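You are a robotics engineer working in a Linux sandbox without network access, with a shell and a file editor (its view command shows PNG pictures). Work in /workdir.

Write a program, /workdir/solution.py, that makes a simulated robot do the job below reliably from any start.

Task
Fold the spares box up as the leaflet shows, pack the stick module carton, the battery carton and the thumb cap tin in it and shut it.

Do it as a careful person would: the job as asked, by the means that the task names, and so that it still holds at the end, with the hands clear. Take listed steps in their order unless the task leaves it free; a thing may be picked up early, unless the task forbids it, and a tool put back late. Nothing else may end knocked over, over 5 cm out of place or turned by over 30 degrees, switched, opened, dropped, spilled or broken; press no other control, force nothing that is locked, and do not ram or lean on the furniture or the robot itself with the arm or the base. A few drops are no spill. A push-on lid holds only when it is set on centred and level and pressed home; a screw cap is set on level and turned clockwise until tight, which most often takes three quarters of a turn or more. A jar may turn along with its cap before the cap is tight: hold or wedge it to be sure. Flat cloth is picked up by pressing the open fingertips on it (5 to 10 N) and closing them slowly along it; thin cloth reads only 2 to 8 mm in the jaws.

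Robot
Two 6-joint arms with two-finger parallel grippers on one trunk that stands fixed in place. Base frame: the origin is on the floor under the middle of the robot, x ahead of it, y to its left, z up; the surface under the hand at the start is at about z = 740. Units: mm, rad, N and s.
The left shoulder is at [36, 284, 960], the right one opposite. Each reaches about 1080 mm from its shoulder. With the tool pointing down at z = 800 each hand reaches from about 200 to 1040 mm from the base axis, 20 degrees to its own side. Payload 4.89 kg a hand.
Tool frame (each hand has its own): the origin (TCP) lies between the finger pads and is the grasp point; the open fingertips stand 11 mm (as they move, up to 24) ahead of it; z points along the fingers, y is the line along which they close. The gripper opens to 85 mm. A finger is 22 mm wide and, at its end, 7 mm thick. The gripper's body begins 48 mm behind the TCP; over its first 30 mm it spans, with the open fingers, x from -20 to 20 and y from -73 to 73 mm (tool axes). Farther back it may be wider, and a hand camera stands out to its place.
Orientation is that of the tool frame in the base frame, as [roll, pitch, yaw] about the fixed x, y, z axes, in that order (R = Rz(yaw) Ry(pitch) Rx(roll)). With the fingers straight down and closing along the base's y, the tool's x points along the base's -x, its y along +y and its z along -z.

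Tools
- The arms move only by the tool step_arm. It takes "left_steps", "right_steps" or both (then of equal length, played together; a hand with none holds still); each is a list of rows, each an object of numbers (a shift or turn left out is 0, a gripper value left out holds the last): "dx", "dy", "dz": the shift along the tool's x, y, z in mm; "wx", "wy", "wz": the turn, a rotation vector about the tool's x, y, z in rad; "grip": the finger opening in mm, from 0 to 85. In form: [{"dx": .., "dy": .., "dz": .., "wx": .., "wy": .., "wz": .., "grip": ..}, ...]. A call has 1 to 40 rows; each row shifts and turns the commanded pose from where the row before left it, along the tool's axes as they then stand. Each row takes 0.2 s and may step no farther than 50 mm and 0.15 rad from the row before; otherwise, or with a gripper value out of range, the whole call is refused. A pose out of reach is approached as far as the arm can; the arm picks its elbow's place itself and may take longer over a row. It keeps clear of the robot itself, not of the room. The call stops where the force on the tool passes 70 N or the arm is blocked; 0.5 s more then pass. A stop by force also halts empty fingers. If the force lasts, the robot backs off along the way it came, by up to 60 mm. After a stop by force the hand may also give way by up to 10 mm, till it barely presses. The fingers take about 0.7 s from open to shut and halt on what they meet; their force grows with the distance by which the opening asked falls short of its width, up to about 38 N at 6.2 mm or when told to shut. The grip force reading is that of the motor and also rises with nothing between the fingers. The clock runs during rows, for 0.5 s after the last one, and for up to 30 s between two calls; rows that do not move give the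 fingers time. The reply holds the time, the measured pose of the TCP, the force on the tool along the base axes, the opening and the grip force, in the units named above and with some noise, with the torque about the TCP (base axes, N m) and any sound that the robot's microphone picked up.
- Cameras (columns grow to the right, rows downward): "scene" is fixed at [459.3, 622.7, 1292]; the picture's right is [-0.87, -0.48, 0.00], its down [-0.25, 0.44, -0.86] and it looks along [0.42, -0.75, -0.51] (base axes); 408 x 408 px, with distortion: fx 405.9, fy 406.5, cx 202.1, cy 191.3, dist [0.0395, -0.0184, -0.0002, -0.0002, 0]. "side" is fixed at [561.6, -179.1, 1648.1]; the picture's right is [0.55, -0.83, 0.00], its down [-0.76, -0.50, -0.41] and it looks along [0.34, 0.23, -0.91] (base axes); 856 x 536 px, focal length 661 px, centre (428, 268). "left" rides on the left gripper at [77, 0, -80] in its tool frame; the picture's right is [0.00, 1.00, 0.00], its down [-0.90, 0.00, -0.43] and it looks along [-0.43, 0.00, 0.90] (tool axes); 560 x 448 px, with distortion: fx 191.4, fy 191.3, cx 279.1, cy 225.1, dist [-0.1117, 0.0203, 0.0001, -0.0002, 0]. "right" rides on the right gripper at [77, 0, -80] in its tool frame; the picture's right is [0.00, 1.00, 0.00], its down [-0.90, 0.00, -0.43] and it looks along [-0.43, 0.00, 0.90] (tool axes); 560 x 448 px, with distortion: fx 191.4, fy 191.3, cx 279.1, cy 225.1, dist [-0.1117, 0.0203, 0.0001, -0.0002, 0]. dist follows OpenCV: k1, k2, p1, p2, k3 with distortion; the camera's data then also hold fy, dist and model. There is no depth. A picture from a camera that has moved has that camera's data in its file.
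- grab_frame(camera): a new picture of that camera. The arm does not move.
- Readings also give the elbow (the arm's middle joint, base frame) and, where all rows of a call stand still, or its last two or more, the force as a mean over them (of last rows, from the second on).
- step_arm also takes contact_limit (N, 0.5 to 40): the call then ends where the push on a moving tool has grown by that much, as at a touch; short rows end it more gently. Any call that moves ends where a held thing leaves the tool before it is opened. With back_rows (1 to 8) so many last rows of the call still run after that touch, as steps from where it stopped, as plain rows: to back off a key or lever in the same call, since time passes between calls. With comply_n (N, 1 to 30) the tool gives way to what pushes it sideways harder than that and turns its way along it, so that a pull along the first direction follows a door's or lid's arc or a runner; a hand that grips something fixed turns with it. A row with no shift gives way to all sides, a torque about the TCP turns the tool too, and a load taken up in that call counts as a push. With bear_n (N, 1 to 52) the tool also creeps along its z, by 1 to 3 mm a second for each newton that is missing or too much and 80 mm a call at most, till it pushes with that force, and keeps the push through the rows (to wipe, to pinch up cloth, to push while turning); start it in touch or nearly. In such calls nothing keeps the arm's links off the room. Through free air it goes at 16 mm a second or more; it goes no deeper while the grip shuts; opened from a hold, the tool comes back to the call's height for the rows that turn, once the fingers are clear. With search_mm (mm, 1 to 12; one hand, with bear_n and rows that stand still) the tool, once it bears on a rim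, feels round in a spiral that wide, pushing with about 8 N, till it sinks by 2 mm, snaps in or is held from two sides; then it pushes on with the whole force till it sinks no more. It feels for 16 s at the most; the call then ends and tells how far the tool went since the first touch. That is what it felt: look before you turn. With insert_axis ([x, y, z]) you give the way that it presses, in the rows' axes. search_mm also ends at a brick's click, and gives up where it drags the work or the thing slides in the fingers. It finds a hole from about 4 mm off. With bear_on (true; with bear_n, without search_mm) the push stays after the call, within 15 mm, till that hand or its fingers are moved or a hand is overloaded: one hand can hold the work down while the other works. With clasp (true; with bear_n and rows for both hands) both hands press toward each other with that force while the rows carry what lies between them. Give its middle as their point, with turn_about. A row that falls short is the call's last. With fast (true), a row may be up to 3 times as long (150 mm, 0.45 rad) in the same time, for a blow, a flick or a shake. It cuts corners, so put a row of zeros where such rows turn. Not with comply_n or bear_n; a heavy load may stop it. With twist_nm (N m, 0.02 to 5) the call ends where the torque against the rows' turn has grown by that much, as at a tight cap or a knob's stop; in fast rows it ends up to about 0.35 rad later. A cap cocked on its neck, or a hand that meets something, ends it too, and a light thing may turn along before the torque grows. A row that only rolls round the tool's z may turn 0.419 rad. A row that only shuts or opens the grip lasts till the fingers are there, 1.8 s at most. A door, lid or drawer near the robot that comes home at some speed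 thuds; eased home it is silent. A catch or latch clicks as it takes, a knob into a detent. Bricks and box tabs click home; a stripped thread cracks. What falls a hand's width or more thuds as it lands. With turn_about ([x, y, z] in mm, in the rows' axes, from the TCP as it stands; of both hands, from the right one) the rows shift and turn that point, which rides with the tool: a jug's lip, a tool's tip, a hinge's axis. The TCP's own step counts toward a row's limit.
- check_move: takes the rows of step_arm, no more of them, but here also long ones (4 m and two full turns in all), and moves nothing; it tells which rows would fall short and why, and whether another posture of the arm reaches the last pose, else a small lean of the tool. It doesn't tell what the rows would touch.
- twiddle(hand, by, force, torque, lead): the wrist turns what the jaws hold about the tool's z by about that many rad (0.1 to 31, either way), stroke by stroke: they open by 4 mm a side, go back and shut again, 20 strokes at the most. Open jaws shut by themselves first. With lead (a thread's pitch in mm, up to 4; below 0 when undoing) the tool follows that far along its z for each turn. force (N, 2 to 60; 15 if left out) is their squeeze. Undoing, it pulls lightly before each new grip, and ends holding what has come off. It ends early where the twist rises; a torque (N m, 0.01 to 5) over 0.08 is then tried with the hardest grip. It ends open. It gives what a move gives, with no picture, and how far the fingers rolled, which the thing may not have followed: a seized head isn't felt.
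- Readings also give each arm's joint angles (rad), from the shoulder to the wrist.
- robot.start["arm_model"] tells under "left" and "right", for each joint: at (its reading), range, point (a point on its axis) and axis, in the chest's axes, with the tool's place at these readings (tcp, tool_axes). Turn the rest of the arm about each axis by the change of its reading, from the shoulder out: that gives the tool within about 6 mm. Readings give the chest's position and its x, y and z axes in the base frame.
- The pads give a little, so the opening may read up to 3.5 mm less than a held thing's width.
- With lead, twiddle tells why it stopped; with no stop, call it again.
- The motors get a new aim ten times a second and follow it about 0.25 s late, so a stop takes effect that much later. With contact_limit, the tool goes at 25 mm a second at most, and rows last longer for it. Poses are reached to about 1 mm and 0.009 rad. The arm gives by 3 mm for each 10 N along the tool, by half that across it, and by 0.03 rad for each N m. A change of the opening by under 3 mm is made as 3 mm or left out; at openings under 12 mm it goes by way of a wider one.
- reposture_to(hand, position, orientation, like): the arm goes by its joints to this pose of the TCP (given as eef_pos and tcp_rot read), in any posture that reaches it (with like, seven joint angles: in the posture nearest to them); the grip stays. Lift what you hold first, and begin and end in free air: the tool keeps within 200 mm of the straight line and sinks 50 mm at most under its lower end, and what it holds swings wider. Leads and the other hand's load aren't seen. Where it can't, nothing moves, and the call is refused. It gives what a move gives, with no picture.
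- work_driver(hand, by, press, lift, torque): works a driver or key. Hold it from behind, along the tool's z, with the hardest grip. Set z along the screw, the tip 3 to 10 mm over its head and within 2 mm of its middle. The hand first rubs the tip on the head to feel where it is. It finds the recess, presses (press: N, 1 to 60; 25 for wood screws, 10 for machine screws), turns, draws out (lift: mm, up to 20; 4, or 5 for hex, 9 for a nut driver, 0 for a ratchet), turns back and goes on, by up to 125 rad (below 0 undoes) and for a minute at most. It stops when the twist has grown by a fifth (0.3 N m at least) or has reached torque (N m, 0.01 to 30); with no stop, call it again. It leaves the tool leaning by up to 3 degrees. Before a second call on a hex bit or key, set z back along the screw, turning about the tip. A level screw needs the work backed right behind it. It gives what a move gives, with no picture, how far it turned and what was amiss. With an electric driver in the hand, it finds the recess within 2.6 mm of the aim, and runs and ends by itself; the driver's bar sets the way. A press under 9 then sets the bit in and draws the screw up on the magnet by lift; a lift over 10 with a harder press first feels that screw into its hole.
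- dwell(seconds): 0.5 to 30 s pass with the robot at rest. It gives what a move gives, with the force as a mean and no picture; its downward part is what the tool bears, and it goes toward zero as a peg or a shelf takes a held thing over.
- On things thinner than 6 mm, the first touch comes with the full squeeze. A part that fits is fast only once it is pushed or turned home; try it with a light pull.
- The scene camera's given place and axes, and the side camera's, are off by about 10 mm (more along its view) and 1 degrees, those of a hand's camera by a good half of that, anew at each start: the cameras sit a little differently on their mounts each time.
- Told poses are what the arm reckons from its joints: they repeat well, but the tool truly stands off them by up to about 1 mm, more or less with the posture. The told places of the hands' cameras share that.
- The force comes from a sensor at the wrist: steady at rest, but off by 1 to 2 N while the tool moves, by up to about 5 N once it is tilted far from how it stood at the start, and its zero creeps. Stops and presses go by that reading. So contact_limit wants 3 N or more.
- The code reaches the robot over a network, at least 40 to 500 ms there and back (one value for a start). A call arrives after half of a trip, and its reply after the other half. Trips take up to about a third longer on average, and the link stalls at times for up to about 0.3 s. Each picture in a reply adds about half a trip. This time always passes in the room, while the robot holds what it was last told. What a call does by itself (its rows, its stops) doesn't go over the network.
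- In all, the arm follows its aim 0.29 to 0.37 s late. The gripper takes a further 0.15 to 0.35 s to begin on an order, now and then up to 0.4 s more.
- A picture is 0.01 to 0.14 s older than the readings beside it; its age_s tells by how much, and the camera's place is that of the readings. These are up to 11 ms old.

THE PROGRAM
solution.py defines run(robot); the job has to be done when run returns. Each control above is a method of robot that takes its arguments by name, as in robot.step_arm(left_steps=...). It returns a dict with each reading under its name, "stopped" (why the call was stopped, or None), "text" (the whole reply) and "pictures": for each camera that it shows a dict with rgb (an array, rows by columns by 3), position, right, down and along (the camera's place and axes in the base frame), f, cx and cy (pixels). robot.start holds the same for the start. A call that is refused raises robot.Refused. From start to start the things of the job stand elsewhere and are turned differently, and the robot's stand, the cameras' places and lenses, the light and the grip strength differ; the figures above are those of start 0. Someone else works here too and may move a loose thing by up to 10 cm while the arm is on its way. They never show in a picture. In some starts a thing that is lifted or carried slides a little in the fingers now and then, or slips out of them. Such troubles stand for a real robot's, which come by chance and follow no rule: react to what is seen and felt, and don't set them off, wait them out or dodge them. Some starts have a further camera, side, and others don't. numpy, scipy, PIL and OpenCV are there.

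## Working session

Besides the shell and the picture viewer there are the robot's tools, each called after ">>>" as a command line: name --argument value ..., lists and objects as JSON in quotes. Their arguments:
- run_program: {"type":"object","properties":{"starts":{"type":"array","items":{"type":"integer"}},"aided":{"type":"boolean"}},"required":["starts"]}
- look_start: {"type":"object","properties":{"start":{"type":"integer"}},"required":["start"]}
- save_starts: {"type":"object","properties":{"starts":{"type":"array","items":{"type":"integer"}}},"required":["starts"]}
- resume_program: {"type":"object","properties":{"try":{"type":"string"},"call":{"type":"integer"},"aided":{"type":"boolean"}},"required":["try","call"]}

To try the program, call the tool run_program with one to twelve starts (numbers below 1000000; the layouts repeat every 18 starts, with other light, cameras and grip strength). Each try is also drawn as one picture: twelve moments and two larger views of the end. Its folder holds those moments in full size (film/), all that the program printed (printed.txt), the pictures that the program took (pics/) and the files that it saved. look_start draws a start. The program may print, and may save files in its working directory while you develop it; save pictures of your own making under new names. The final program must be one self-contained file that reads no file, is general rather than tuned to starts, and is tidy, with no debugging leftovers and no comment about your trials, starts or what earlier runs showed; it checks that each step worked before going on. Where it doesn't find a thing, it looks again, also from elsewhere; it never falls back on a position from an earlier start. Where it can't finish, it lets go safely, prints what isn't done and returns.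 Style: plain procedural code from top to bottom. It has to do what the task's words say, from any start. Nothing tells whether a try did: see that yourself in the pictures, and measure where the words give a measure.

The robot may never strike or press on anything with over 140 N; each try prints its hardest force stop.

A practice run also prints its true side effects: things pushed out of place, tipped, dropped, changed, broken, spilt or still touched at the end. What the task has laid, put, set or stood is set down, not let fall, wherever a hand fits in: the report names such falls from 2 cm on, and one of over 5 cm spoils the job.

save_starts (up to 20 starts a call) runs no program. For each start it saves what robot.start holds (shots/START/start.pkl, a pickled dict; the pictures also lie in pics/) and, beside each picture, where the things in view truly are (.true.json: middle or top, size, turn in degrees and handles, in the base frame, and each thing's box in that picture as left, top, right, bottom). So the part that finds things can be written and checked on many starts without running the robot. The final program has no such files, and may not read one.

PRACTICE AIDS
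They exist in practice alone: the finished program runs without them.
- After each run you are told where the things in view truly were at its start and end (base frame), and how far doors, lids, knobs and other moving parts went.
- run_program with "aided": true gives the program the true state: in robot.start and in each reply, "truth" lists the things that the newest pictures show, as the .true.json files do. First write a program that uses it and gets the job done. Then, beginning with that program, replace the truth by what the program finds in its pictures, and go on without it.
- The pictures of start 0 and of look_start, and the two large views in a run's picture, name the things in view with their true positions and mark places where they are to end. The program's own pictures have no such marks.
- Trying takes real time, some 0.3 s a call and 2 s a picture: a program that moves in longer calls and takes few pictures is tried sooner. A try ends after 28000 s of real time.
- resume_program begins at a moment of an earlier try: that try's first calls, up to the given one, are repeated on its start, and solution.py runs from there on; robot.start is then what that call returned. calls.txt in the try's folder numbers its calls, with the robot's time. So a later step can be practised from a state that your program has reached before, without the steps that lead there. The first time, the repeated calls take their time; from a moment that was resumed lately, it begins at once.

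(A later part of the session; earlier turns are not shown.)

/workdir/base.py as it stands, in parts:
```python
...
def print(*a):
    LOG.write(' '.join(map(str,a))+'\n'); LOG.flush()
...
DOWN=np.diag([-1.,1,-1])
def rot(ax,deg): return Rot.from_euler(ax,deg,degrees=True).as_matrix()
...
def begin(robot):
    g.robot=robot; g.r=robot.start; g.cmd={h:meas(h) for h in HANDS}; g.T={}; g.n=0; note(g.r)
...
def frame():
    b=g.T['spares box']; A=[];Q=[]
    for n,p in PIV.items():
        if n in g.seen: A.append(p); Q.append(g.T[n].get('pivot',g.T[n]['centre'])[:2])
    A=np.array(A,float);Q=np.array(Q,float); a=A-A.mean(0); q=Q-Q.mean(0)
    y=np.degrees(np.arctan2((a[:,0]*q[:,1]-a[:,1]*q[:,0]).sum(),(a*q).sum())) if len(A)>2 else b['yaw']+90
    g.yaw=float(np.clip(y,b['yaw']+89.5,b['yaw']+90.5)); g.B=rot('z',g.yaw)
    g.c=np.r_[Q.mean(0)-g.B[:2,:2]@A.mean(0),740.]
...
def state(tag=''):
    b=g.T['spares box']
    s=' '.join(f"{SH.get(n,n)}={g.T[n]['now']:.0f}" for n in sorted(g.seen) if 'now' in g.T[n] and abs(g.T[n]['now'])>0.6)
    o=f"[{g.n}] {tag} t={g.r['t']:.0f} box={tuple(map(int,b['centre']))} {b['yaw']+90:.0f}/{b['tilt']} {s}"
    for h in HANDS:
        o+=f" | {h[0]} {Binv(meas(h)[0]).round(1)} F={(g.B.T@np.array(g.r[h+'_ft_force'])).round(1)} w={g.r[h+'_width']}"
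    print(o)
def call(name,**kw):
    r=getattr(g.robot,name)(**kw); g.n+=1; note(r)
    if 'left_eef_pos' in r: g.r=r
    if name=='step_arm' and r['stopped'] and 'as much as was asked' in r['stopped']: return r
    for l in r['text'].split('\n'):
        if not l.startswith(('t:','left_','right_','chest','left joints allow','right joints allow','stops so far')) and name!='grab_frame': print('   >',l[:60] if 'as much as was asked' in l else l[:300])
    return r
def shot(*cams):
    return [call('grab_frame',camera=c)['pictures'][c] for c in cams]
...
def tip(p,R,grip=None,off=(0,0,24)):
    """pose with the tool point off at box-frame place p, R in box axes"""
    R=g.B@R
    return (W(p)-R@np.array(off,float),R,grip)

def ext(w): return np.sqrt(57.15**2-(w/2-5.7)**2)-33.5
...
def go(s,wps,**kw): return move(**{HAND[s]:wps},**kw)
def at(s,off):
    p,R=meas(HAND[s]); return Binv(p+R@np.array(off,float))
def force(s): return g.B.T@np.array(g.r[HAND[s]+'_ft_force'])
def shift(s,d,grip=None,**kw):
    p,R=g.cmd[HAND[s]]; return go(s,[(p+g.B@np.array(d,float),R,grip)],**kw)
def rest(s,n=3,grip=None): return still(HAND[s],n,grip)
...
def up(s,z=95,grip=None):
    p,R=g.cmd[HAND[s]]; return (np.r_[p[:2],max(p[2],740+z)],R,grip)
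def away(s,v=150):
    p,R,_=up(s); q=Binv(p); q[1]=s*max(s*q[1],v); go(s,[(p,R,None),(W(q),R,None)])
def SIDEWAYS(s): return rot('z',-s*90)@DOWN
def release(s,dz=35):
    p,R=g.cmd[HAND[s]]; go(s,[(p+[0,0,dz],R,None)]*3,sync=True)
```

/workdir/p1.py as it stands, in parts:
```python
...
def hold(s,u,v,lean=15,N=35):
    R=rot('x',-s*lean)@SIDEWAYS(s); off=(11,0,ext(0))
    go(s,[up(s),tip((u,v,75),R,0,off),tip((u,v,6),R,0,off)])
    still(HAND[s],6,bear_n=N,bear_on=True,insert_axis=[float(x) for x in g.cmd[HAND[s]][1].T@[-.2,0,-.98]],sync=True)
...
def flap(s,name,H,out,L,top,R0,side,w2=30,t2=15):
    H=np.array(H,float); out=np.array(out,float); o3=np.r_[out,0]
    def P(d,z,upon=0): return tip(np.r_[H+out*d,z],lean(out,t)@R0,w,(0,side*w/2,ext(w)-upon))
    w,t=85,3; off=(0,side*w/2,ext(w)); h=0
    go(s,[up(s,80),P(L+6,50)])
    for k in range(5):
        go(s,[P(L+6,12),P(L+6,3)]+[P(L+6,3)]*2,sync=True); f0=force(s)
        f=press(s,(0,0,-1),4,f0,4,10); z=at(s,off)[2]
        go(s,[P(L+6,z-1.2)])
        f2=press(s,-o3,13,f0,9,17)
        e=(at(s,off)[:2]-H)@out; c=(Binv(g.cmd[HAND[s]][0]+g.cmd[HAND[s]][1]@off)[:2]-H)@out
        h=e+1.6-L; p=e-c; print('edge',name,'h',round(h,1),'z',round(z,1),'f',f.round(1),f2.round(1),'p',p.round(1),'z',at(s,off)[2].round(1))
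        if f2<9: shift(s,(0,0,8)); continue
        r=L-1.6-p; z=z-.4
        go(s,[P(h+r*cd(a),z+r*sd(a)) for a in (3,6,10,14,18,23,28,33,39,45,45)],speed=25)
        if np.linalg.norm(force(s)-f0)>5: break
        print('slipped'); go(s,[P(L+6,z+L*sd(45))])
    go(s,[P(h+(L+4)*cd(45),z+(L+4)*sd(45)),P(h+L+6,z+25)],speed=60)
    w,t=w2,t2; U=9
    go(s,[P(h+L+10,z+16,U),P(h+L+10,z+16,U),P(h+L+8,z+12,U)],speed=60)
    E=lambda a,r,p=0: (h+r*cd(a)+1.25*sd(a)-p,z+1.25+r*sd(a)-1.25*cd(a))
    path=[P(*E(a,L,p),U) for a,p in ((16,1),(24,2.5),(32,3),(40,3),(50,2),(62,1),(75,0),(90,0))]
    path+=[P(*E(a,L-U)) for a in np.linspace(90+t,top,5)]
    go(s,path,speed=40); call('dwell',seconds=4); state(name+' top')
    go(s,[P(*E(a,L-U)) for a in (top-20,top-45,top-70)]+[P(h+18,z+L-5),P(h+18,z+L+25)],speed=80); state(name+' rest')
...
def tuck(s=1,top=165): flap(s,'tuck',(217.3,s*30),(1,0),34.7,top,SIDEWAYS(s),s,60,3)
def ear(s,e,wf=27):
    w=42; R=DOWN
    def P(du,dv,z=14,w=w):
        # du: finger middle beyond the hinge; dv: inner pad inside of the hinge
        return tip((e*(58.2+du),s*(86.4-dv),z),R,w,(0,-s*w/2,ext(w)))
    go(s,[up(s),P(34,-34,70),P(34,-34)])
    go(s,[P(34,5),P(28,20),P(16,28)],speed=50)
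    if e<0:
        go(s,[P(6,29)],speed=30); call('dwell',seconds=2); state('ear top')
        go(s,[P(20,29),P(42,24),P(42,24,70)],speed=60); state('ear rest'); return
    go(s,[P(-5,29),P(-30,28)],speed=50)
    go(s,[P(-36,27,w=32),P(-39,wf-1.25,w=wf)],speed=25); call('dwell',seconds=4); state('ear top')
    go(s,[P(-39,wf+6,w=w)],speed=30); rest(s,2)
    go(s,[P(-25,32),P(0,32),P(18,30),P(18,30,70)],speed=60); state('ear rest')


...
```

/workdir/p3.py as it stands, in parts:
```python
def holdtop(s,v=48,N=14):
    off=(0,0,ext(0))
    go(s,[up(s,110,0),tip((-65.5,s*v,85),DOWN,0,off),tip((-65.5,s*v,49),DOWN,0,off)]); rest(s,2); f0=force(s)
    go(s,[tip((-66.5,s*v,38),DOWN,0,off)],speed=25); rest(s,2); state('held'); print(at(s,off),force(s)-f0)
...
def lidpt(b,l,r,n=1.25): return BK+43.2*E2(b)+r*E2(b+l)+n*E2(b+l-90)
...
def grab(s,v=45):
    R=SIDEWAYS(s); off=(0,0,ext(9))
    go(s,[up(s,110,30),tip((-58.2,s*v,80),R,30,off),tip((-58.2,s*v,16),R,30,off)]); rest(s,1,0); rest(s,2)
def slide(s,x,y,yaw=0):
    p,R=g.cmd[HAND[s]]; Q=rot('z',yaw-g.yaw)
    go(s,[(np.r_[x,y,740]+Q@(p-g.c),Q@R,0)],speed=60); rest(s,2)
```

```bash
cd /workdir
cat > r.py <<'E'
def run(robot):
    begin(robot); shot('side'); frame(); state('s')
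    off=(0,0,ext(0))
    go(-1,[tip((-36,-50,60),DOWN,0,off),tip((-36,-50,45),DOWN,0,off)],speed=30)
    go(1,[tip((-66,150,80),DOWN,0,off)]); holdtop(1,v=76)
    for z in (45.5,54,66,80):
        go(-1,[tip((-36,-50,z),DOWN,0,off)]*2,speed=20); shot('side'); state(f'z {z}')
        for u in (-28,-16):
            go(-1,[tip((u,-50,z),DOWN,0,off)]*2,speed=20); shot('side'); state(f'  u {u}')
        go(-1,[tip((-36,-50,z),DOWN,0,off)]*2,speed=20)
    shot('scene','left','right')
E
cat base.py p1.py p2.py p3.py r.py > solution.py; tail -1 runs/038_start0/calls.txt
```

```text
355 693.4 s grab_frame
```

>>> resume_program --try "038_start0" --call 355 --aided true

```text
start 0: the program ran to its end; ended at 742 s after 38 calls; force stops 0; side effects: spares box roll is still touched; spares box lid is still touched; picture: runs/040_start0/film.png
truly, at the start (base frame, mm): spares box middle [751.0, 23.0, 741.0], turned -108.0 degrees; stick module carton middle [963.0, 133.0, 750.0], turned -105.0 degrees; spares box inside top [753.0, 22.0, 743.0], turned -108.0 degrees; battery carton middle [943.0, 207.0, 749.0], turned -95.0 degrees; thumb cap tin middle [1022.0, -175.0, 750.0], turned -63.0 degrees; spares box right side middle [718.0, -81.0, 741.0], turned to 0.0 degrees (shut 90.0, open 0.0); spares box inner wall middle [624.0, 63.0, 741.0], turned to -0.0 degrees (shut 90.0, open 0.0); spares box right front ear middle [637.0, -55.0, 741.0], turned to -0.0 degrees (shut 90.0, open 0.0); spares box left front ear middle [702.0, 151.0, 741.0], turned to -0.0 degrees (shut 90.0, open 0.0); spares box wall top middle [648.0, 55.0, 741.0], turned to -0.0 degrees (shut 90.0, open 0.0); spares box right back ear middle [797.0, -105.0, 741.0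], turned to 0.0 degrees (shut 90.0, open 0.0); spares box front wall middle [672.0, 48.0, 741.0], turned to -0.0 degrees (shut 90.0, open 0.0); spares box right lid wing middle [878.0, -120.0, 741.0], turned to 0.0 degrees (shut 90.0, open 0.0); spares box left side middle [784.0, 126.0, 741.0], turned to 0.0 degrees (shut 90.0, open 0.0); spares box back wall middle [830.0, -2.0, 741.0], turned to -0.0 degrees (shut 90.0, open 0.0); spares box lid middle [905.0, -26.0, 741.0], turned to -0.0 degrees (shut 90.0, open 0.0)
truly, at the end (base frame, mm): spares box middle [692.0, 18.0, 742.0], turned -81.0 degrees; stick module carton middle [963.0, 133.0, 750.0], turned -105.0 degrees; battery carton middle [943.0, 207.0, 749.0], turned -95.0 degrees; thumb cap tin middle [1022.0, -175.0, 750.0], turned -63.0 degrees; spares box lid flap middle [645.0, 11.0, 802.0], turned to 91.7 degrees (shut 90.0, open 0.0); spares box left lid wing middle [683.0, 100.0, 788.0], turned to 88.4 degrees (shut 90.0, open 0.0); spares box right lid wing middle [709.0, -62.0, 788.0], turned to 88.6 degrees (shut 90.0, open 0.0); spares box wall top middle [634.0, 9.0, 784.0], turned to 90.6 degrees (shut 90.0, open 0.0); spares box left side middle [678.0, 104.0, 763.0], turned to 89.6 degrees (shut 90.0, open 0.0); spares box lid middle [703.0, 20.0, 802.0], turned to 77.1 degrees (shut 90.0, open 0.0); spares box front wall middle [631.0, 9.0, 763.0], turned to 89.9 degrees (shut 90.0, open 0.0); spares box inner wall middle [638.0, 10.0, 763.0], turned to 88.5 degrees (shut 90.0, open 0.0); spares box right side middle [705.0, -67.0, 763.0], turned to 89.6 degrees (shut 90.0, open 0.0); spares box back wall middle [755.0, 28.0, 763.0], turned to 85.0 degrees (shut 90.0, open 0.0);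 blue lead middle [808.0, 414.0, 742.0]; blue video plug middle [917.0, 369.0, 746.0], turned -90.0 degrees
truly, parts that move: spares box right side turns from 90 (shut) to 0 (open) degrees: 0 at the start, 0 to 89.6 on the way, 89.6 at the end; spares box inner wall turns from 90 (shut) to 0 (open) degrees: -0 at the start, -0 to 88.5 on the way, 88.5 at the end; spares box right front ear turns from 90 (shut) to 0 (open) degrees: -0 at the start, -0 to -0 on the way, -0 at the end; spares box left front ear turns from 90 (shut) to 0 (open) degrees: -0 at the start, -0 to -0 on the way, -0 at the end; spares box wall top turns from 90 (shut) to 0 (open) degrees: -0 at the start, -0 to 92 on the way, 90.6 at the end; spares box right back ear turns from 90 (shut) to 0 (open) degrees: 0 at the start, 0 to 0 on the way, 0 at the end; spares box front wall turns from 90 (shut) to 0 (open) degrees: -0 at the start, -0 to 90.6 on the way, 89.9 at the end; spares box right lid wing turns from 90 (shut) to 0 (open) degrees: 0 at the start, 0 to 89.3 on the way, 88.6 at the end
```

```bash
cd /workdir && ./L | sed 's/box=//; s/Ls=[0-9]* //; s/Rs=[0-9]* //; s/[LR]fe=[0-9]* //g; s/fw=[0-9]* //;s/iw=[0-9]* //; s/| l [^|]*//' | cut -c1-250
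```

```text
[1] s t=693 (691, 19, 741) 9/0 bw=86 Lbe=89 Lw=89 lid=87 tk=91 Rw=89 wt=90 | r [-42.4 -49.6  83.1] F=[-0.  -0.2  0.7] w=0.0
[7] held t=706 (692, 19, 741) 9/0 bw=87 Lbe=89 Lw=89 lid=93 tk=91 Rw=89 wt=90 | r [-36.3 -50.5  69.1] F=[ 0.4 -0.9  1.1] w=0.0
[-63.60405014  76.09107045  45.23749854] [-0.91588583  3.18137598 16.7       ]
[9] z 45.5 t=708 (692, 19, 741) 9/0 bw=87 Lbe=89 Lw=89 lid=93 tk=91 Rw=89 wt=90 | r [-36.3 -50.5  69.1] F=[ 0.4 -1.   0.9] w=0.0
[11]   u -28 t=710 (692, 19, 741) 9/0 bw=87 Lbe=89 Lw=89 lid=93 tk=91 Rw=89 wt=90 | r [-28.  -50.1  69.4] F=[-0.8  0.   1. ] w=0.0
[13]   u -16 t=712 (692, 19, 741) 9/0 bw=87 Lbe=89 Lw=89 lid=93 tk=91 Rw=89 wt=90 | r [-15.7 -50.7  70. ] F=[ 0.  -0.5  0.6] w=0.0
[16] z 54 t=716 (692, 19, 741) 9/0 bw=87 Lbe=89 Lw=89 lid=89 tk=91 Rw=89 wt=90 | r [-35.8 -49.7  77.6] F=[ 0.2 -0.7  0.3] w=0.0
[18]   u -28 t=718 (692, 19, 742) 9/0 bw=87 Lbe=89 Lw=89 lid=89 tk=91 Rw=89 wt=90 | r [-28.4 -49.8  77.7] F=[-0.7 -0.3  0.2] w=0.0
[20]   u -16 t=720 (692, 19, 741) 9/0 bw=87 Lbe=89 Lw=89 lid=88 tk=91 Rw=89 wt=90 | r [-16.1 -50.4  77.4] F=[-0.  -0.7  1.2] w=0.0
[23] z 66 t=725 (692, 19, 742) 9/0 bw=86 Lbe=89 Lw=89 lid=84 tk=92 Rw=89 wt=90 | r [-35.9 -50.6  89.7] F=[ 0.5 -0.3  0.4] w=0.0
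[25]   u -28 t=727 (692, 19, 742) 9/0 bw=86 Lbe=89 Lw=89 lid=83 tk=92 Rw=89 wt=90 | r [-27.8 -50.6  89.6] F=[-0.6 -0.8 -0.3] w=0.0
[27]   u -16 t=729 (692, 19, 742) 9/0 bw=86 Lbe=89 Lw=88 lid=82 tk=92 Rw=89 wt=90 | r [-16.3 -50.5  89.5] F=[-0.7 -0.6  1. ] w=0.0
[30] z 80 t=734 (692, 18, 741) 9/0 bw=85 Lbe=89 Lw=88 lid=77 tk=92 Rw=89 wt=90 | r [-35.9 -50.3 103.7] F=[-0.3 -0.6  0.4] w=0.0
[32]   u -28 t=736 (692, 18, 742) 9/0 bw=85 Lbe=89 Lw=88 lid=77 tk=92 Rw=89 wt=90 | r [-28.2 -50.5 103.8] F=[-0.  -0.9  0. ] w=0.0
[34]   u -16 t=738 (692, 18, 742) 9/0 bw=85 Lbe=89 Lw=88 lid=76 tk=92 Rw=89 wt=90 | r [-16.4 -50.6 103.4] F=[ 0.3 -0.5  0.1] w=0.0
```

```bash
cd /workdir
cut -c1-200 runs/031_start0/log.txt | sed 's/| l .*//' | tail -14; sed -n '240,276p' runs/031_start0/calls.txt | tr '\n' ';'
```

```text
[1] s t=398 box=(681, 11, 742) 0/0 fw=89 iw=88 Lbe=88 Lfe=90 Ls=89 Rbe=88 Rs=89 wt=91 
[11] carried t=418 box=(634, 10, 741) 0/0 fw=89 iw=90 Lbe=88 Lfe=90 Ls=89 Rbe=88 Rs=89 wt=89 
edge wing h 2.2 z 0.0 f 4.6 14.0 p 6.2 z -0.2
[25] wing top t=452 box=(634, 10, 742) 0/0 iw=90 Lbe=88 Lw=153 Ls=89 Rbe=88 Rs=89 wt=88 
[26] wing rest t=455 box=(634, 10, 742) 0/0 iw=90 Lbe=88 Lw=89 Ls=89 Rbe=88 Rs=89 wt=88 
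edge wing h 1.5 z 0.4 f 4.3 13.3 p 5.9 z 0.2
[45] wing top t=498 box=(633, 10, 742) 0/0 iw=91 Lbe=88 Lfe=90 Lw=89 Ls=89 Rbe=88 Rw=154 Rs=89 
[46] wing rest t=500 box=(633, 10, 742) 0/0 iw=91 Lbe=88 Lfe=90 Lw=89 Ls=89 Rbe=88 Rw=90 Rs=89 
edge tuck h -0.5 z -0.1 f 3.5 13.7 p 4.3 z 0.0
[66] tuck top t=545 box=(629, 7, 742) 1/0 iw=91 Lbe=88 Lw=89 Ls=89 tk=158 Rbe=88 Rw=89 Rs=89 wt=88 
[67] tuck rest t=547 box=(629, 7, 742) 1/0 iw=91 Lbe=88 Lw=89 Ls=89 tk=92 Rbe=88 Rw=89 Rs=89 wt=88 
[71] prefolded t=554 box=(629, 8, 742) 1/0 Lbe=88 Lw=89 Ls=89 tk=92 Rbe=88 Rw=89 Rs=89 wt=88 
[81] end t=570 box=(671, 5, 742) 0/0 fw=89 iw=92 Lbe=88 Lfe=90 Ls=89 Rbe=88 Rw=89 Rs=89 wt=86 
240 498.1 s dwell;241 500.4 s step_arm;242 502.7 s step_arm;243 504.4 s step_arm;244 506.6 s step_arm;245 506.9 s grab_frame;246 512.4 s step_arm;247 514.5 s step_arm;248 517.5 s step_arm;249 519.5 s step_arm;250 520.8 s step_arm;251 522.1 s step_arm;252 523.4 s step_arm;253 524.6 s step_arm;254 526.5 s step_arm;255 527.8 s step_arm;256 529.2 s step_arm;257 532.3 s step_arm;258 533.9 s step_arm;259 535.6 s step_arm;260 540.3 s step_arm;261 545.1 s dwell;262 547.4 s step_arm;263 550.1 s step_arm;264 551.8 s step_arm;265 553.9 s step_arm;266 554.2 s grab_frame;267 559.1 s step_arm;268 560.7 s step_arm;269 562.1 s step_arm;270 563.8 s step_arm;271 565.0 s step_arm;272 566.6 s step_arm;273 568.1 s step_arm;274 570.5 s step_arm;275 571.0 s grab_frame;276 571.5 s grab_frame;
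```

```bash
cd /workdir && python3 - <<'E'
s=open('p1.py').read()
a=s.index("    if e<0:"); b=s.index("    go(s,[P(-5,29)")
s=s[:a]+s[b:]
s=s.replace("    path+=[P(*E(a,L-U)) for a in np.linspace(90+t,top,5)]","    if top<=90: go(s,path[:-1]+[P(*E(86,L),U)],speed=40); state(name+' up'); return\n    path+=[P(*E(a,L-U)) for a in np.linspace(90+t,top,5)]")
open('p1.py','w').write(s)
E
cat > p4.py <<'E'
def raise2(s,v=30):
    def P(b,w,back=0,du=0):
        t=b*.85; R=rot('y',-t)@rot('x',-s*10*min(b/20,1))@SIDEWAYS(s)
        p=lidpt(b,0,112.3+min(b,10)*.15,0)+(18+back)*E2(t+90)
        return tip((p[0]+du,s*v,p[1]),R,w,(0,0,ext(w)))
    go(s,[P(0,40,0,-15),P(0,20,0,-6),P(0,12,0,-2)],speed=25); go(s,[P(0,0)]); rest(s,2); state('pinched')
    release(-s); away(-s); shot('side'); frame(); grab(-s)
    go(s,[P(b,0) for b in (10,25,40,55,70,82,91,98)],speed=60); state('top')
    call('dwell',seconds=4)
    go(s,[P(b,0) for b in (85,72,60)],speed=80); rest(s,1,45); state('open'); go(s,[P(60,45,50)]); go(s,[up(s,210)]); shot('side'); state('rest')
def BACK(ln): return rot('y',ln)@rot('z',180)@DOWN
def top2(s,u=-65.5,v=0):
    off=(0,0,ext(0))
    go(s,[up(s,110,0),tip((u,v,85),DOWN,0,off),tip((u,v,49),DOWN,0,off)]); rest(s,2); f0=force(s)
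    go(s,[tip((u-1,v,38),DOWN,0,off)],speed=25); rest(s,2); state('held'); print(at(s,off),force(s)-f0)
def close(s):
    off=(-11,0,ext(0)); offB=(-11,0,ext(0))
    A=lambda p,ln: tip((p[0],0,p[1]),BACK(ln),0,off)
    Bp=lambda u,z: tip((u,0,z),DOWN,0,offB)
    go(s,[tip((120,s*120,200),SIDEWAYS(s),0,off),A((165,190),-8),A((183,150),-8),A((180,103),-8)]); shot('side'); state('behind')
    go(s,[A(lidpt(a,5,99),ln) for a,ln in ((50,-8),(62,-6),(75,0),(88,6))],speed=60); shot('side'); state('b90')
    for l,r in ((12,96),(25,88),(35,78),(44,68)):
        go(s,[A(lidpt(89,l,r),12)],speed=40); shot('side'); state(f'l {l}')
    go(-s,[Bp(-55.5,49),Bp(-60,49),Bp(-82,49)],speed=40); shot('side'); state('B off')
    for l,r in ((58,62),(71,60)):
        go(s,[A(lidpt(86,l,r),12)],speed=40); shot('side'); state(f'l {l}')
    for u in (-72,-66,-60,-55,-50):
        go(-s,[Bp(u,47.5)],speed=20); shot('side'); state(f'u {u}')
    shot('scene')
    for l in (76,80,84):
        go(s,[A(lidpt(86,l,60),12)],speed=20); shot('side'); state(f'l {l}')
    go(-s,[Bp(-62,50),Bp(-75,70)],speed=40); shot('side'); state('B off')
    for l in (90,96,100):
        go(s,[A(lidpt(86,l,60),12)],speed=20); shot('side'); state(f'l {l}')
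    call('dwell',seconds=4); shift(s,(0,0,15),speed=20); shot('side'); state('A off'); shift(s,(0,0,60)); away(s); away(-s); call('dwell',seconds=10); shot('side','scene'); state('end')
E
cat > r.py <<'E'
def run(robot):
    begin(robot); shot('side'); frame(); state('s')
    hold(-1,135,-50); frame(); tuck(1,90); raise2(1)
    slide(-1,700,10); rest(-1,1,30); go(-1,[up(-1,110)]); shot('side'); frame(); top2(-1); shot('side'); frame(); close(1)
E
cat base.py p1.py p2.py p3.py p4.py r.py > solution.py
cat > L3 <<'E'
#!/bin/bash
/workdir/L | sed 's/box=//; s/Ls=[0-9]* //; s/Rs=[0-9]* //; s/[LR]fe=[0-9]* //g; s/[LR]be=[0-9]* //g; s/fw=[0-9]* //;s/iw=[0-9]* //; s/  */ /g' | cut -c1-250
E
chmod +x L3
```

```text
(no output)
```

>>> resume_program --try "031_start0" --call 245 --aided true

```text
start 0: the program crashed; ended at 580 s after 36 calls; force stops 0; side effects: none; picture: runs/041_start0/film.png
truly, at the start (base frame, mm): spares box middle [751.0, 23.0, 741.0], turned -108.0 degrees; stick module carton middle [963.0, 133.0, 750.0], turned -105.0 degrees; spares box inside top [753.0, 22.0, 743.0], turned -108.0 degrees; battery carton middle [943.0, 207.0, 749.0], turned -95.0 degrees; thumb cap tin middle [1022.0, -175.0, 750.0], turned -63.0 degrees; spares box right side middle [718.0, -81.0, 741.0], turned to 0.0 degrees (shut 90.0, open 0.0); spares box inner wall middle [624.0, 63.0, 741.0], turned to -0.0 degrees (shut 90.0, open 0.0); spares box right front ear middle [637.0, -55.0, 741.0], turned to -0.0 degrees (shut 90.0, open 0.0); spares box left front ear middle [702.0, 151.0, 741.0], turned to -0.0 degrees (shut 90.0, open 0.0); spares box wall top middle [648.0, 55.0, 741.0], turned to -0.0 degrees (shut 90.0, open 0.0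); spares box right back ear middle [797.0, -105.0, 741.0], turned to 0.0 degrees (shut 90.0, open 0.0); spares box front wall middle [672.0, 48.0, 741.0], turned to -0.0 degrees (shut 90.0, open 0.0); spares box right lid wing middle [878.0, -120.0, 741.0], turned to 0.0 degrees (shut 90.0, open 0.0); spares box left side middle [784.0, 126.0, 741.0], turned to 0.0 degrees (shut 90.0, open 0.0); spares box back wall middle [830.0, -2.0, 741.0], turned to -0.0 degrees (shut 90.0, open 0.0); spares box lid middle [905.0, -26.0, 741.0], turned to -0.0 degrees (shut 90.0, open 0.0)
truly, at the end (base frame, mm): spares box middle [659.0, 11.0, 741.0], turned -90.0 degrees; stick module carton middle [963.0, 133.0, 750.0], turned -105.0 degrees; spares box inside top [661.0, 11.0, 743.0], turned -90.0 degrees; battery carton middle [943.0, 207.0, 749.0], turned -95.0 degrees; thumb cap tin middle [1022.0, -175.0, 750.0], turned -63.0 degrees; spares box wall top middle [601.0, 11.0, 785.0], turned to 86.2 degrees (shut 90.0, open 0.0); spares box inner wall middle [604.0, 11.0, 764.0], turned to 92.8 degrees (shut 90.0, open 0.0); spares box front wall middle [597.0, 11.0, 763.0], turned to 89.3 degrees (shut 90.0, open 0.0); spares box right side middle [659.0, -76.0, 763.0], turned to 89.2 degrees (shut 90.0, open 0.0); spares box right back ear middle [718.0, -52.0, 763.0], turned to 88.1 degrees (shut 90.0, open 0.0); spares box lid flap middle [831.0, 11.0, 868.0], turned to 48.6 degrees (shut 90.0, open 0.0); spares box left lid wing middle [783.0, 93.0, 824.0], turned to 88.9 degrees (shut 90.0, open 0.0); spares box left side middle [659.0, 98.0, 763.0], turned to 89.2 degrees (shut 90.0, open 0.0); spares box lid middle [792.0, 11.0, 811.0], turned to 0.5 degrees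 (shut 90.0, open 0.0); spares box back wall middle [736.0, 11.0, 757.0], turned to 44.0 degrees (shut 90.0, open 0.0); spares box left back ear middle [718.0, 73.0, 763.0], turned to 88.2 degrees (shut 90.0, open 0.0)
truly, parts that move: spares box right side turns from 90 (shut) to 0 (open) degrees: 0 at the start, 0 to 89.4 on the way, 89.2 at the end; spares box inner wall turns from 90 (shut) to 0 (open) degrees: -0 at the start, -0 to 92.8 on the way, 92.8 at the end; spares box right front ear turns from 90 (shut) to 0 (open) degrees: -0 at the start, -0 to -0 on the way, -0 at the end; spares box left front ear turns from 90 (shut) to 0 (open) degrees: -0 at the start, -0 to -0 on the way, -0 at the end; spares box wall top turns from 90 (shut) to 0 (open) degrees: -0 at the start, -0 to 90.7 on the way, 86.2 at the end; spares box right back ear turns from 90 (shut) to 0 (open) degrees: 0 at the start, 0 to 89.5 on the way, 88.1 at the end; spares box front wall turns from 90 (shut) to 0 (open) degrees: -0 at the start, -0 to 89.9 on the way, 89.3 at the end; spares box right lid wing turns from 90 (shut) to 0 (open) degrees: 0 at the start, 0 to 154 on the way, 89.4 at the end
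Traceback (most recent call last):
  File "solution.py", line 325, in run
    slide(-1,700,10); rest(-1,1,30); go(-1,[up(-1,110)]); shot('side'); frame(); top2(-1); shot('side'); frame(); close(1)
                                                                                 ~~~~^^^^
  File "solution.py", line 300, in top2
    go(s,[up(s,110,0),tip((u,v,85),DOWN,0,off),tip((u,v,49),DOWN,0,off)]); rest(s,2); f0=force(s)
    ~~^^^^^^^^^^^^^^^^^^^^^^^^^^^^^^^^^^^^^^^^^^^^^^^^^^^^^^^^^^^^^^^^^^^
  File "solution.py", line 104, in go
    def go(s,wps,**kw): return move(**{HAND[s]:wps},**kw)
                               ~~~~^^^^^^^^^^^^^^^^^^^^^^
  File "solution.py", line 77, in move
    if m<-4: raise Exception('hands would meet')
             ^^^^^^^^^^^^^^^^^^^^^^^^^^^^^^^^^^^
Exception: hands would meet
```

```bash
cd /workdir && ./L3
```

```text
[1] s t=507 (631, 10, 742) 0/0 Lw=89 Rw=90 | l [164.2 149.5 95.7] F=[-0.3 -0.6 -1.1] w=0.0 | r [ 173. -149.7 93.7] F=[-0.1 -0.7 0.5] w=30.4
edge tuck h 1.2 z -0.3 f 3.7 11.9 p 3.8 z -0.2
[15] tuck up t=538 (630, 8, 742) 1/0 Lw=89 tk=81 Rw=89 wt=88 | l [193.1 29.5 46. ] F=[ 3.6 -2.2 -1. ] w=60.9 | r [133.4 -46.3 27.4] F=[-3.8 -0.9 37. ] w=0.0
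[18] pinched t=543 (630, 8, 742) 1/0 Lw=89 tk=90 Rw=89 wt=88 | l [216.4 30.1 42.7] F=[-1. -0.3 1.5] w=3.1 | r [133.4 -46.3 27.4] F=[-3.7 -1. 37.9] w=0.0
[25] top t=561 (630, 11, 742) 1/0 bw=89 Lw=89 lid=12 tk=73 Rw=89 wt=88 | l [ -1.1 33.2 160.4] F=[-4. 4.2 0.8] w=2.7 | r [-58.2 -44.6 40.7] F=[-0.4 -1.4 0.8] w=9.7
[28] open t=570 (630, 11, 742) 1/0 bw=45 Lw=89 lid=1 tk=49 Rw=89 wt=88 | l [107. 33.9 162.3] F=[-2.9 1.3 0.3] w=44.7 | r [-58.3 -44.5 40.8] F=[-0.4 0.1 1.4] w=9.7
[31] rest t=573 (630, 11, 742) 0/0 bw=45 Lw=89 lid=1 tk=49 wt=88 | l [ 70.7 33.1 208.8] F=[-2.3 1.9 0.3] w=44.7 | r [-58.2 -44.6 40.8] F=[-0.1 0.1 0.9] w=9.7
 > right hand out of reach, approached as far as the arm can: row 3 (row 3: the arm would meet the other arm; short by 6.0 mm and 0.0 rad)
 ! hand gap -32.9
```

```bash
cd /workdir && cat > r.py <<'E'
def run(robot):
    begin(robot); shot('side'); frame(); state('s')
    go(1,[tip((110,170,200),SIDEWAYS(1),0)])
    slide(-1,700,10); rest(-1,1,30); go(-1,[up(-1,110)]); shot('side'); frame(); top2(-1); shot('side'); frame(); close(1)
E
cat base.py p1.py p2.py p3.py p4.py r.py > solution.py
```

```text
(no output)
```

>>> resume_program --try "041_start0" --call 276 --aided true

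```text
start 0: the program ran to its end; ended at 662 s after 64 calls; force stops 0; side effects: none; picture: runs/042_start0/film.png
truly, at the start (base frame, mm): spares box middle [751.0, 23.0, 741.0], turned -108.0 degrees; stick module carton middle [963.0, 133.0, 750.0], turned -105.0 degrees; spares box inside top [753.0, 22.0, 743.0], turned -108.0 degrees; battery carton middle [943.0, 207.0, 749.0], turned -95.0 degrees; thumb cap tin middle [1022.0, -175.0, 750.0], turned -63.0 degrees; spares box right side middle [718.0, -81.0, 741.0], turned to 0.0 degrees (shut 90.0, open 0.0); spares box inner wall middle [624.0, 63.0, 741.0], turned to -0.0 degrees (shut 90.0, open 0.0); spares box right front ear middle [637.0, -55.0, 741.0], turned to -0.0 degrees (shut 90.0, open 0.0); spares box left front ear middle [702.0, 151.0, 741.0], turned to -0.0 degrees (shut 90.0, open 0.0); spares box wall top middle [648.0, 55.0, 741.0], turned to -0.0 degrees (shut 90.0, open 0.0); spares box right back ear middle [797.0, -105.0, 741.0], turned to 0.0 degrees (shut 90.0, open 0.0); spares box front wall middle [672.0, 48.0, 741.0], turned to -0.0 degrees (shut 90.0, open 0.0); spares box right lid wing middle [878.0, -120.0, 741.0], turned to 0.0 degrees (shut 90.0, open 0.0); spares box left side middle [784.0, 126.0, 741.0], turned to 0.0 degrees (shut 90.0, open 0.0); spares box back wall middle [830.0, -2.0, 741.0], turned to -0.0 degrees (shut 90.0, open 0.0); spares box lid middle [905.0, -26.0, 741.0], turned to -0.0 degrees (shut 90.0, open 0.0)
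truly, at the end (base frame, mm): spares box middle [608.0, 11.0, 741.0], turned -88.0 degrees; stick module carton middle [963.0, 133.0, 750.0], turned -105.0 degrees; spares box inside top [610.0, 11.0, 743.0], turned -88.0 degrees; battery carton middle [943.0, 207.0, 749.0], turned -95.0 degrees; thumb cap tin middle [1022.0, -175.0, 750.0], turned -63.0 degrees; spares box right side middle [611.0, -76.0, 763.0], turned to 89.1 degrees (shut 90.0, open 0.0); spares box right lid wing middle [707.0, -68.0, 834.0], turned to 89.3 degrees (shut 90.0, open 0.0); spares box right back ear middle [669.0, -50.0, 763.0], turned to 88.0 degrees (shut 90.0, open 0.0); spares box right front ear middle [552.0, -50.0, 763.0], turned to 89.5 degrees (shut 90.0, open 0.0); spares box left lid wing middle [702.0, 96.0, 834.0], turned to 88.8 degrees (shut 90.0, open 0.0); spares box lid flap middle [744.0, 15.0, 895.0], turned to -2.5 degrees (shut 90.0, open 0.0); spares box wall top middle [550.0, 9.0, 785.0], turned to 86.3 degrees (shut 90.0, open 0.0); spares box inner wall middle [554.0, 10.0, 764.0], turned to 92.7 degrees (shut 90.0, open 0.0); spares box front wall middle [546.0, 9.0, 763.0], turned to 89.3 degrees (shut 90.0, open 0.0); spares box back wall middle [685.0, 13.0, 757.0], turned to 46.4 degrees (shut 90.0, open 0.0); spares box lid middle [718.0, 14.0, 826.0], turned to 24.1 degrees (shut 90.0, open 0.0)
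truly, parts that move: spares box right side turns from 90 (shut) to 0 (open) degrees: 0 at the start, 0 to 89.3 on the way, 89.1 at the end; spares box inner wall turns from 90 (shut) to 0 (open) degrees: -0 at the start, -0 to 92.9 on the way, 92.7 at the end; spares box right front ear turns from 90 (shut) to 0 (open) degrees: -0 at the start, -0 to 89.5 on the way, 89.5 at the end; spares box left front ear turns from 90 (shut) to 0 (open) degrees: -0 at the start, -0 to -0 on the way, -0 at the end; spares box wall top turns from 90 (shut) to 0 (open) degrees: -0 at the start, -0 to 88.5 on the way, 86.3 at the end; spares box right back ear turns from 90 (shut) to 0 (open) degrees: 0 at the start, 0 to 89.5 on the way, 88 at the end; spares box front wall turns from 90 (shut) to 0 (open) degrees: -0 at the start, -0 to 90.6 on the way, 89.3 at the end; spares box right lid wing turns from 90 (shut) to 0 (open) degrees: 0 at the start, 0 to 89.5 on the way, 89.3 at the end
```

```bash
cd /workdir && ./L3
```

```text
[1] s t=573 (630, 11, 742) 0/0 bw=45 Lw=89 lid=1 tk=49 wt=88 | l [ 70.7 32.7 209.1] F=[-2.3 1.5 0.5] w=44.7 | r [-58.5 -45. 40.7] F=[-0.2 -0.1 0.8] w=9.7
[11] held t=592 (700, 10, 741) 0/0 bw=44 Lw=89 Rw=89 wt=86 | l [ 39.2 172.2 225. ] F=[ 0.1 -0.3 -0.4] w=0.0 | r [-63.6 -0. 69.2] F=[-1.6 -3.1 17.5] w=0.0
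[-63.41685185 -0.11041448 45.83568564] [-1.70654888 -2.39534777 16.8 ]
[14] behind t=598 (700, 10, 741) 0/0 Lw=89 tk=55 Rw=89 wt=86 | l [186.9 0.7 128.2] F=[ 0.2 -0.9 1.1] w=0.0 | r [-63.5 -0.2 69.2] F=[-1.4 -2.5 17.3] w=0.0
[16] b90 t=602 (700, 10, 741) 0/0 bw=63 Lw=89 lid=40 tk=-20 Rw=89 wt=86 | l [ 72.6 0.4 167.8] F=[ 0.9 -0.4 4.1] w=0.0 | r [-63.8 0. 69.2] F=[-1.7 -2.1 17.2] w=0.0
[18] l 12 t=604 (700, 10, 741) 0/0 bw=66 Lw=89 lid=44 tk=-35 Rw=89 wt=86 | l [ 60.6 0.6 162.3] F=[0.7 0.2 4.1] w=0.0 | r [-63.8 0. 69.2] F=[-1.7 -1.8 17.5] w=0.0
[20] l 25 t=606 (700, 10, 741) 0/0 bw=77 Lw=89 lid=42 tk=-6 Rw=89 wt=86 | l [ 43.2 0.3 146.4] F=[ 1. -0.6 -0.4] w=0.0 | r [-64. 0.3 69.3] F=[-1.5 -0.8 17.9] w=0.0
[22] l 35 t=608 (700, 10, 741) 0/0 bw=84 Lw=89 lid=42 tk=-17 Rw=89 wt=86 | l [ 35. 0.1 132.3] F=[1.9 0.5 2.1] w=0.0 | r [-64.2 0.3 69.3] F=[-0.7 0.5 17.4] w=0.0
 > left hand out of reach, approached as far as the arm can: row 1 (row 1: the arm would meet the other arm; short by 4.0 mm and 0.0 rad)
[24] l 44 t=610 (700, 10, 741) 0/0 bw=84 Lw=89 lid=43 tk=-23 Rw=89 wt=86 | l [ 34.3 0.4 129.2] F=[ 1.8 -0.4 3.3] w=0.0 | r [-64.2 0.2 69.3] F=[-1.1 0.3 17.6] w=0.0
 > right hand out of reach, approached as far as the arm can: row 1 (row 1: the arm would meet the other arm; short by 5.0 mm and 0.0 rad)
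[26] B off t=611 (700, 10, 741) 0/0 bw=84 Lw=89 lid=44 tk=-24 Rw=89 wt=86 | l [ 34.2 0.4 129.1] F=[ 1.9 -0.2 2.9] w=0.0 | r [-64.1 0.3 69.3] F=[-3. -1.2 16.1] w=0.0
 > left hand out of reach, approached as far as the arm can: row 1 (row 1: the arm would meet the other arm; short by 7.0 mm and 0.0 rad)
[28] l 58 t=613 (700, 10, 741) 0/0 bw=84 Lw=89 lid=44 tk=-24 Rw=89 wt=86 | l [ 34.3 0.4 129.1] F=[ 1.9 -0.2 3. ] w=0.0 | r [-64.1 0.3 69.3] F=[-2.9 -1.1 16.1] w=0.0
 > left hand out of reach, approached as far as the arm can: row 1 (row 1: the arm would meet the other arm; short by 7.0 mm and 0.0 rad)
[30] l 71 t=615 (700, 10, 741) 0/0 bw=84 Lw=89 lid=44 tk=-24 Rw=89 wt=86 | l [ 34.3 0.4 129. ] F=[ 2.1 -0.5 3. ] w=0.0 | r [-64.1 0.3 69.3] F=[-2.7 -1. 16.2] w=0.0
 > right hand out of reach, approached as far as the arm can: row 1 (row 1: the arm would meet the other arm; short by 3.0 mm and 0.0 rad)
[32] u -72 t=616 (700, 10, 741) 0/0 bw=84 Lw=89 lid=44 tk=-24 Rw=89 wt=86 | l [ 34.3 0.5 129. ] F=[ 1.9 -0.1 3. ] w=0.0 | r [-64.1 0.3 69.3] F=[-2.7 -0.9 16.2] w=0.0
 > right hand out of reach, approached as far as the arm can: row 1 (row 1: the arm would meet the other arm; short by 3.0 mm and 0.0 rad)
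[34] u -66 t=618 (700, 10, 741) 0/0 bw=84 Lw=89 lid=44 tk=-24 Rw=89 wt=86 | l [ 34.3 0.5 129. ] F=[ 2. -0.1 2.8] w=0.0 | r [-64. 0.3 69.3] F=[-2.6 -1. 15.8] w=0.0
 > right hand out of reach, approached as far as the arm can: row 1 (row 1: the arm would meet the other arm; short by 3.0 mm and 0.0 rad)
[36] u -60 t=620 (700, 10, 741) 0/0 bw=84 Lw=89 lid=44 tk=-24 Rw=89 wt=86 | l [ 34.3 0.5 129. ] F=[ 2.1 -0.1 3. ] w=0.0 | r [-64. 0.3 69.3] F=[-2.7 -1.2 16. ] w=0.0
[38] u -55 t=621 (700, 10, 741) 0/0 bw=84 Lw=89 lid=44 tk=-24 Rw=89 wt=86 | l [ 34.4 0.5 128.9] F=[1.7 0.1 2.8] w=0.0 | r [-64. 0.4 69.3] F=[-2.7 -0.7 16.5] w=0.0
 > the left forearm leant on something, up to 6 N
[40] u -50 t=623 (700, 10, 741) 0/0 bw=84 Lw=89 lid=44 tk=-24 Rw=89 wt=86 | l [ 34.5 0.5 128.8] F=[ 2. -0.3 2.2] w=0.0 | r [-64. 0.4 69.3] F=[-1.3 0. 17.9] w=0.0
 > the left forearm leant on something, up to 9 N
[43] l 76 t=626 (700, 10, 741) 0/0 bw=84 Lw=89 lid=44 tk=-24 Rw=89 wt=86 | l [ 34.6 0.6 128.8] F=[ 1.5 -1.2 1.3] w=0.0 | r [-64. 0.4 69.3] F=[-0.4 0.9 18.1] w=0.0
 > the left forearm leant on something, up to 9 N
[45] l 80 t=627 (700, 10, 741) 0/0 bw=84 Lw=89 lid=44 tk=-24 Rw=89 wt=86 | l [ 34.7 0.7 128.8] F=[ 1.6 -1.2 1.1] w=0.0 | r [-64. 0.4 69.3] F=[-0.9 1.1 17.8] w=0.0
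 > the left forearm leant on something, up to 9 N
[47] l 84 t=629 (700, 10, 741) 0/0 bw=84 Lw=89 lid=44 tk=-24 Rw=89 wt=86 | l [ 34.7 0.7 128.8] F=[ 1.6 -0.9 1.6] w=0.0 | r [-64. 0.4 69.3] F=[-1. 0.5 18.5] w=0.0
 > right hand out of reach, approached as far as the arm can: row 4 (row 4: the arm would meet the other arm; short by 5.0 mm and 0.0 rad)
 > the right wrist leant on something, up to 9 N
[49] B off t=632 (610, 10, 741) 0/0 bw=53 Lw=89 lid=27 tk=-4 Rw=89 wt=86 | l [ 34.1 0.4 126.7] F=[ 0.6 -0.3 -0.8] w=0.0 | r [-83.6 -0.7 73.1] F=[ 0.2 -0.4 0.5] w=0.0
 > left hand out of reach, approached as far as the arm can: row 1 (row 1: the arm would meet the other arm; short by 3.0 mm and 0.0 rad)
[51] l 90 t=633 (610, 10, 741) 0/0 bw=53 Lw=89 lid=27 tk=-4 Rw=89 wt=86 | l [ 34.1 0.3 126.9] F=[ 0.5 -0.4 -0.7] w=0.0 | r [-83.5 -0.7 73.3] F=[ 0.2 -0.4 0.6] w=0.0
 > left hand out of reach, approached as far as the arm can: row 1 (row 1: the arm would meet the other arm; short by 3.0 mm and 0.0 rad)
[53] l 96 t=635 (610, 10, 741) 0/0 bw=53 Lw=89 lid=27 tk=-4 Rw=89 wt=86 | l [ 34.1 0.3 126.9] F=[ 0.6 -0.4 -0.7] w=0.0 | r [-83.5 -0.7 73.3] F=[ 0.3 -0.4 0.7] w=0.0
[55] l 100 t=637 (610, 10, 741) 0/0 bw=53 Lw=89 lid=27 tk=-4 Rw=89 wt=86 | l [ 34.1 0.3 126.9] F=[ 0.6 -0.3 -0.8] w=0.0 | r [-83.5 -0.7 73.3] F=[-0. -0.1 0.5] w=0.0
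[58] A off t=644 (610, 10, 742) 0/1 bw=53 lid=27 tk=-4 Rw=89 wt=86 | l [ 34.3 0.3 141.9] F=[ 0.2 -0.3 -1.1] w=0.0 | r [-83.4 -0.7 73.3] F=[ 0.1 -0.4 0.7] w=0.0
[64] end t=661 (608, 11, 741) 2/0 bw=46 Lw=89 lid=24 tk=-2 Rw=89 wt=86 | l [ 33.7 150.1 201.9] F=[ 0.3 -0.6 -0.6] w=0.0 | r [ -83.6 -150. 75.7] F=[-0.6 0.4 -0.1] w=0.0
```

```bash
cd /workdir
python3 - <<'E'
s=open('p4.py').read()
a=s.index("    go(s,[tip((120,s*120,200)"); b=s.index("    go(-s,[Bp(-55.5,49)")
s=s[:a]+"""    go(s,[A((200,190),25),A((195,130),25),A((180,95),25)]); shot('side'); state('behind')
    go(s,[A(lidpt(a,5,99),25) for a in (48,62,75,88)],speed=60); shot('side'); state('b90')
    for l,r in ((12,96),(25,88),(35,78),(44,68)):
        go(s,[A(lidpt(89,l,r),25)],speed=40); shot('side'); state(f'l {l}')
"""+s[b:]
s=s.replace("lidpt(86,l,r),12)","lidpt(86,l,r),15)").replace("lidpt(86,l,60),12)","lidpt(86,l,60),max(86-l,0))")
s=s.replace("away(s); away(-s); call('dwell',seconds=10)","shift(-s,(-40,0,60)); call('dwell',seconds=10)")
open('p4.py','w').write(s)
E
cat > r.py <<'E'
def run(robot):
    begin(robot); shot('side'); frame(); state('s')
    go(1,[(np.array([740,280,950.]),SIDEWAYS(1),0)])
    slide(-1,712,0); shot('side'); frame(); slide(-1,712,0,45); shot('side'); frame(); slide(-1,712,0,90); rest(-1,1,30); go(-1,[up(-1,110)]); shot('side'); frame(); state('turned'); top2(-1); shot('side'); frame(); close(1)
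E
cat base.py p1.py p2.py p3.py p4.py r.py > solution.py
```

```text
(no output)
```

>>> resume_program --try "041_start0" --call 276 --aided true

```text
start 0: the program crashed; ended at 638 s after 51 calls; force stops 0; side effects: spares box roll is still touched; spares box lid is still touched; spares box flap is still touched; picture: runs/043_start0/film.png
truly, at the start (base frame, mm): spares box middle [751.0, 23.0, 741.0], turned -108.0 degrees; stick module carton middle [963.0, 133.0, 750.0], turned -105.0 degrees; spares box inside top [753.0, 22.0, 743.0], turned -108.0 degrees; battery carton middle [943.0, 207.0, 749.0], turned -95.0 degrees; thumb cap tin middle [1022.0, -175.0, 750.0], turned -63.0 degrees; spares box right side middle [718.0, -81.0, 741.0], turned to 0.0 degrees (shut 90.0, open 0.0); spares box inner wall middle [624.0, 63.0, 741.0], turned to -0.0 degrees (shut 90.0, open 0.0); spares box right front ear middle [637.0, -55.0, 741.0], turned to -0.0 degrees (shut 90.0, open 0.0); spares box left front ear middle [702.0, 151.0, 741.0], turned to -0.0 degrees (shut 90.0, open 0.0); spares box wall top middle [648.0, 55.0, 741.0], turned to -0.0 degrees (shut 90.0, open 0.0); spares box right back ear middle [797.0, -105.0, 741.0], turned to 0.0 degrees (shut 90.0, open 0.0); spares box front wall middle [672.0, 48.0, 741.0], turned to -0.0 degrees (shut 90.0, open 0.0); spares box right lid wing middle [878.0, -120.0, 741.0], turned to 0.0 degrees (shut 90.0, open 0.0); spares box left side middle [784.0, 126.0, 741.0], turned to 0.0 degrees (shut 90.0, open 0.0); spares box back wall middle [830.0, -2.0, 741.0], turned to -0.0 degrees (shut 90.0, open 0.0); spares box lid middle [905.0, -26.0, 741.0], turned to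 -0.0 degrees (shut 90.0, open 0.0)
truly, at the end (base frame, mm): spares box middle [714.0, 3.0, 741.0], turned 0.0 degrees; stick module carton middle [963.0, 133.0, 750.0], turned -105.0 degrees; spares box inside top [714.0, 5.0, 743.0], turned 0.0 degrees; battery carton middle [943.0, 207.0, 749.0], turned -95.0 degrees; thumb cap tin middle [1022.0, -175.0, 750.0], turned -63.0 degrees; spares box wall top middle [713.0, -56.0, 785.0], turned to 86.3 degrees (shut 90.0, open 0.0); spares box lid middle [714.0, 16.0, 805.0], turned to 74.2 degrees (shut 90.0, open 0.0); spares box lid flap middle [713.0, -43.0, 841.0], turned to -46.8 degrees (shut 90.0, open 0.0); spares box front wall middle [713.0, -59.0, 763.0], turned to 89.2 degrees (shut 90.0, open 0.0); spares box inner wall middle [713.0, -52.0, 764.0], turned to 92.7 degrees (shut 90.0, open 0.0); spares box back wall middle [714.0, 67.0, 763.0], turned to 84.5 degrees (shut 90.0, open 0.0); spares box left lid wing middle [631.0, 8.0, 791.0], turned to 88.7 degrees (shut 90.0, open 0.0); spares box right lid wing middle [796.0, 8.0, 791.0], turned to 88.7 degrees (shut 90.0, open 0.0); spares box left back ear middle [651.0, 62.0, 763.0], turned to 89.1 degrees (shut 90.0, open 0.0); spares box right back ear middle [776.0, 61.0, 763.0], turned to 89.1 degrees (shut 90.0, open 0.0); spares box left side middle [627.0, 3.0, 763.0], turned to 89.1 degrees (shut 90.0, open 0.0)
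truly, parts that move: spares box right side turns from 90 (shut) to 0 (open) degrees: 0 at the start, 0 to 89.2 on the way, 89.2 at the end; spares box inner wall turns from 90 (shut) to 0 (open) degrees: -0 at the start, -0 to 92.9 on the way, 92.7 at the end; spares box right front ear turns from 90 (shut) to 0 (open) degrees: -0 at the start, -0 to 90 on the way, 89.5 at the end; spares box left front ear turns from 90 (shut) to 0 (open) degrees: -0 at the start, -0 to -0 on the way, -0 at the end; spares box wall top turns from 90 (shut) to 0 (open) degrees: -0 at the start, -0 to 87.9 on the way, 86.3 at the end; spares box right back ear turns from 90 (shut) to 0 (open) degrees: 0 at the start, 0 to 90 on the way, 89.1 at the end; spares box front wall turns from 90 (shut) to 0 (open) degrees: -0 at the start, -0 to 90.6 on the way, 89.2 at the end; spares box right lid wing turns from 90 (shut) to 0 (open) degrees: 0 at the start, 0 to 89.4 on the way, 88.7 at the end
Traceback (most recent call last):
  File "solution.py", line 325, in run
    slide(-1,712,0); shot('side'); frame(); slide(-1,712,0,45); shot('side'); frame(); slide(-1,712,0,90); rest(-1,1,30); go(-1,[up(-1,110)]); shot('side'); frame(); state('turned'); top2(-1); shot('side'); frame(); close(1)
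                                                                                                                                                                                                                        ~~~~~^^^
  File "solution.py", line 317, in close
    go(s,[A(lidpt(86,l,60),max(86-l,0))],speed=20); shot('side'); state(f'l {l}')
    ~~^^^^^^^^^^^^^^^^^^^^^^^^^^^^^^^^^^^^^^^^^^^^
  File "solution.py", line 104, in go
    def go(s,wps,**kw): return move(**{HAND[s]:wps},**kw)
                               ~~~~^^^^^^^^^^^^^^^^^^^^^^
  File "solution.py", line 77, in move
    if m<-4: raise Exception('hands would meet')
             ^^^^^^^^^^^^^^^^^^^^^^^^^^^^^^^^^^^
Exception: hands would meet
```

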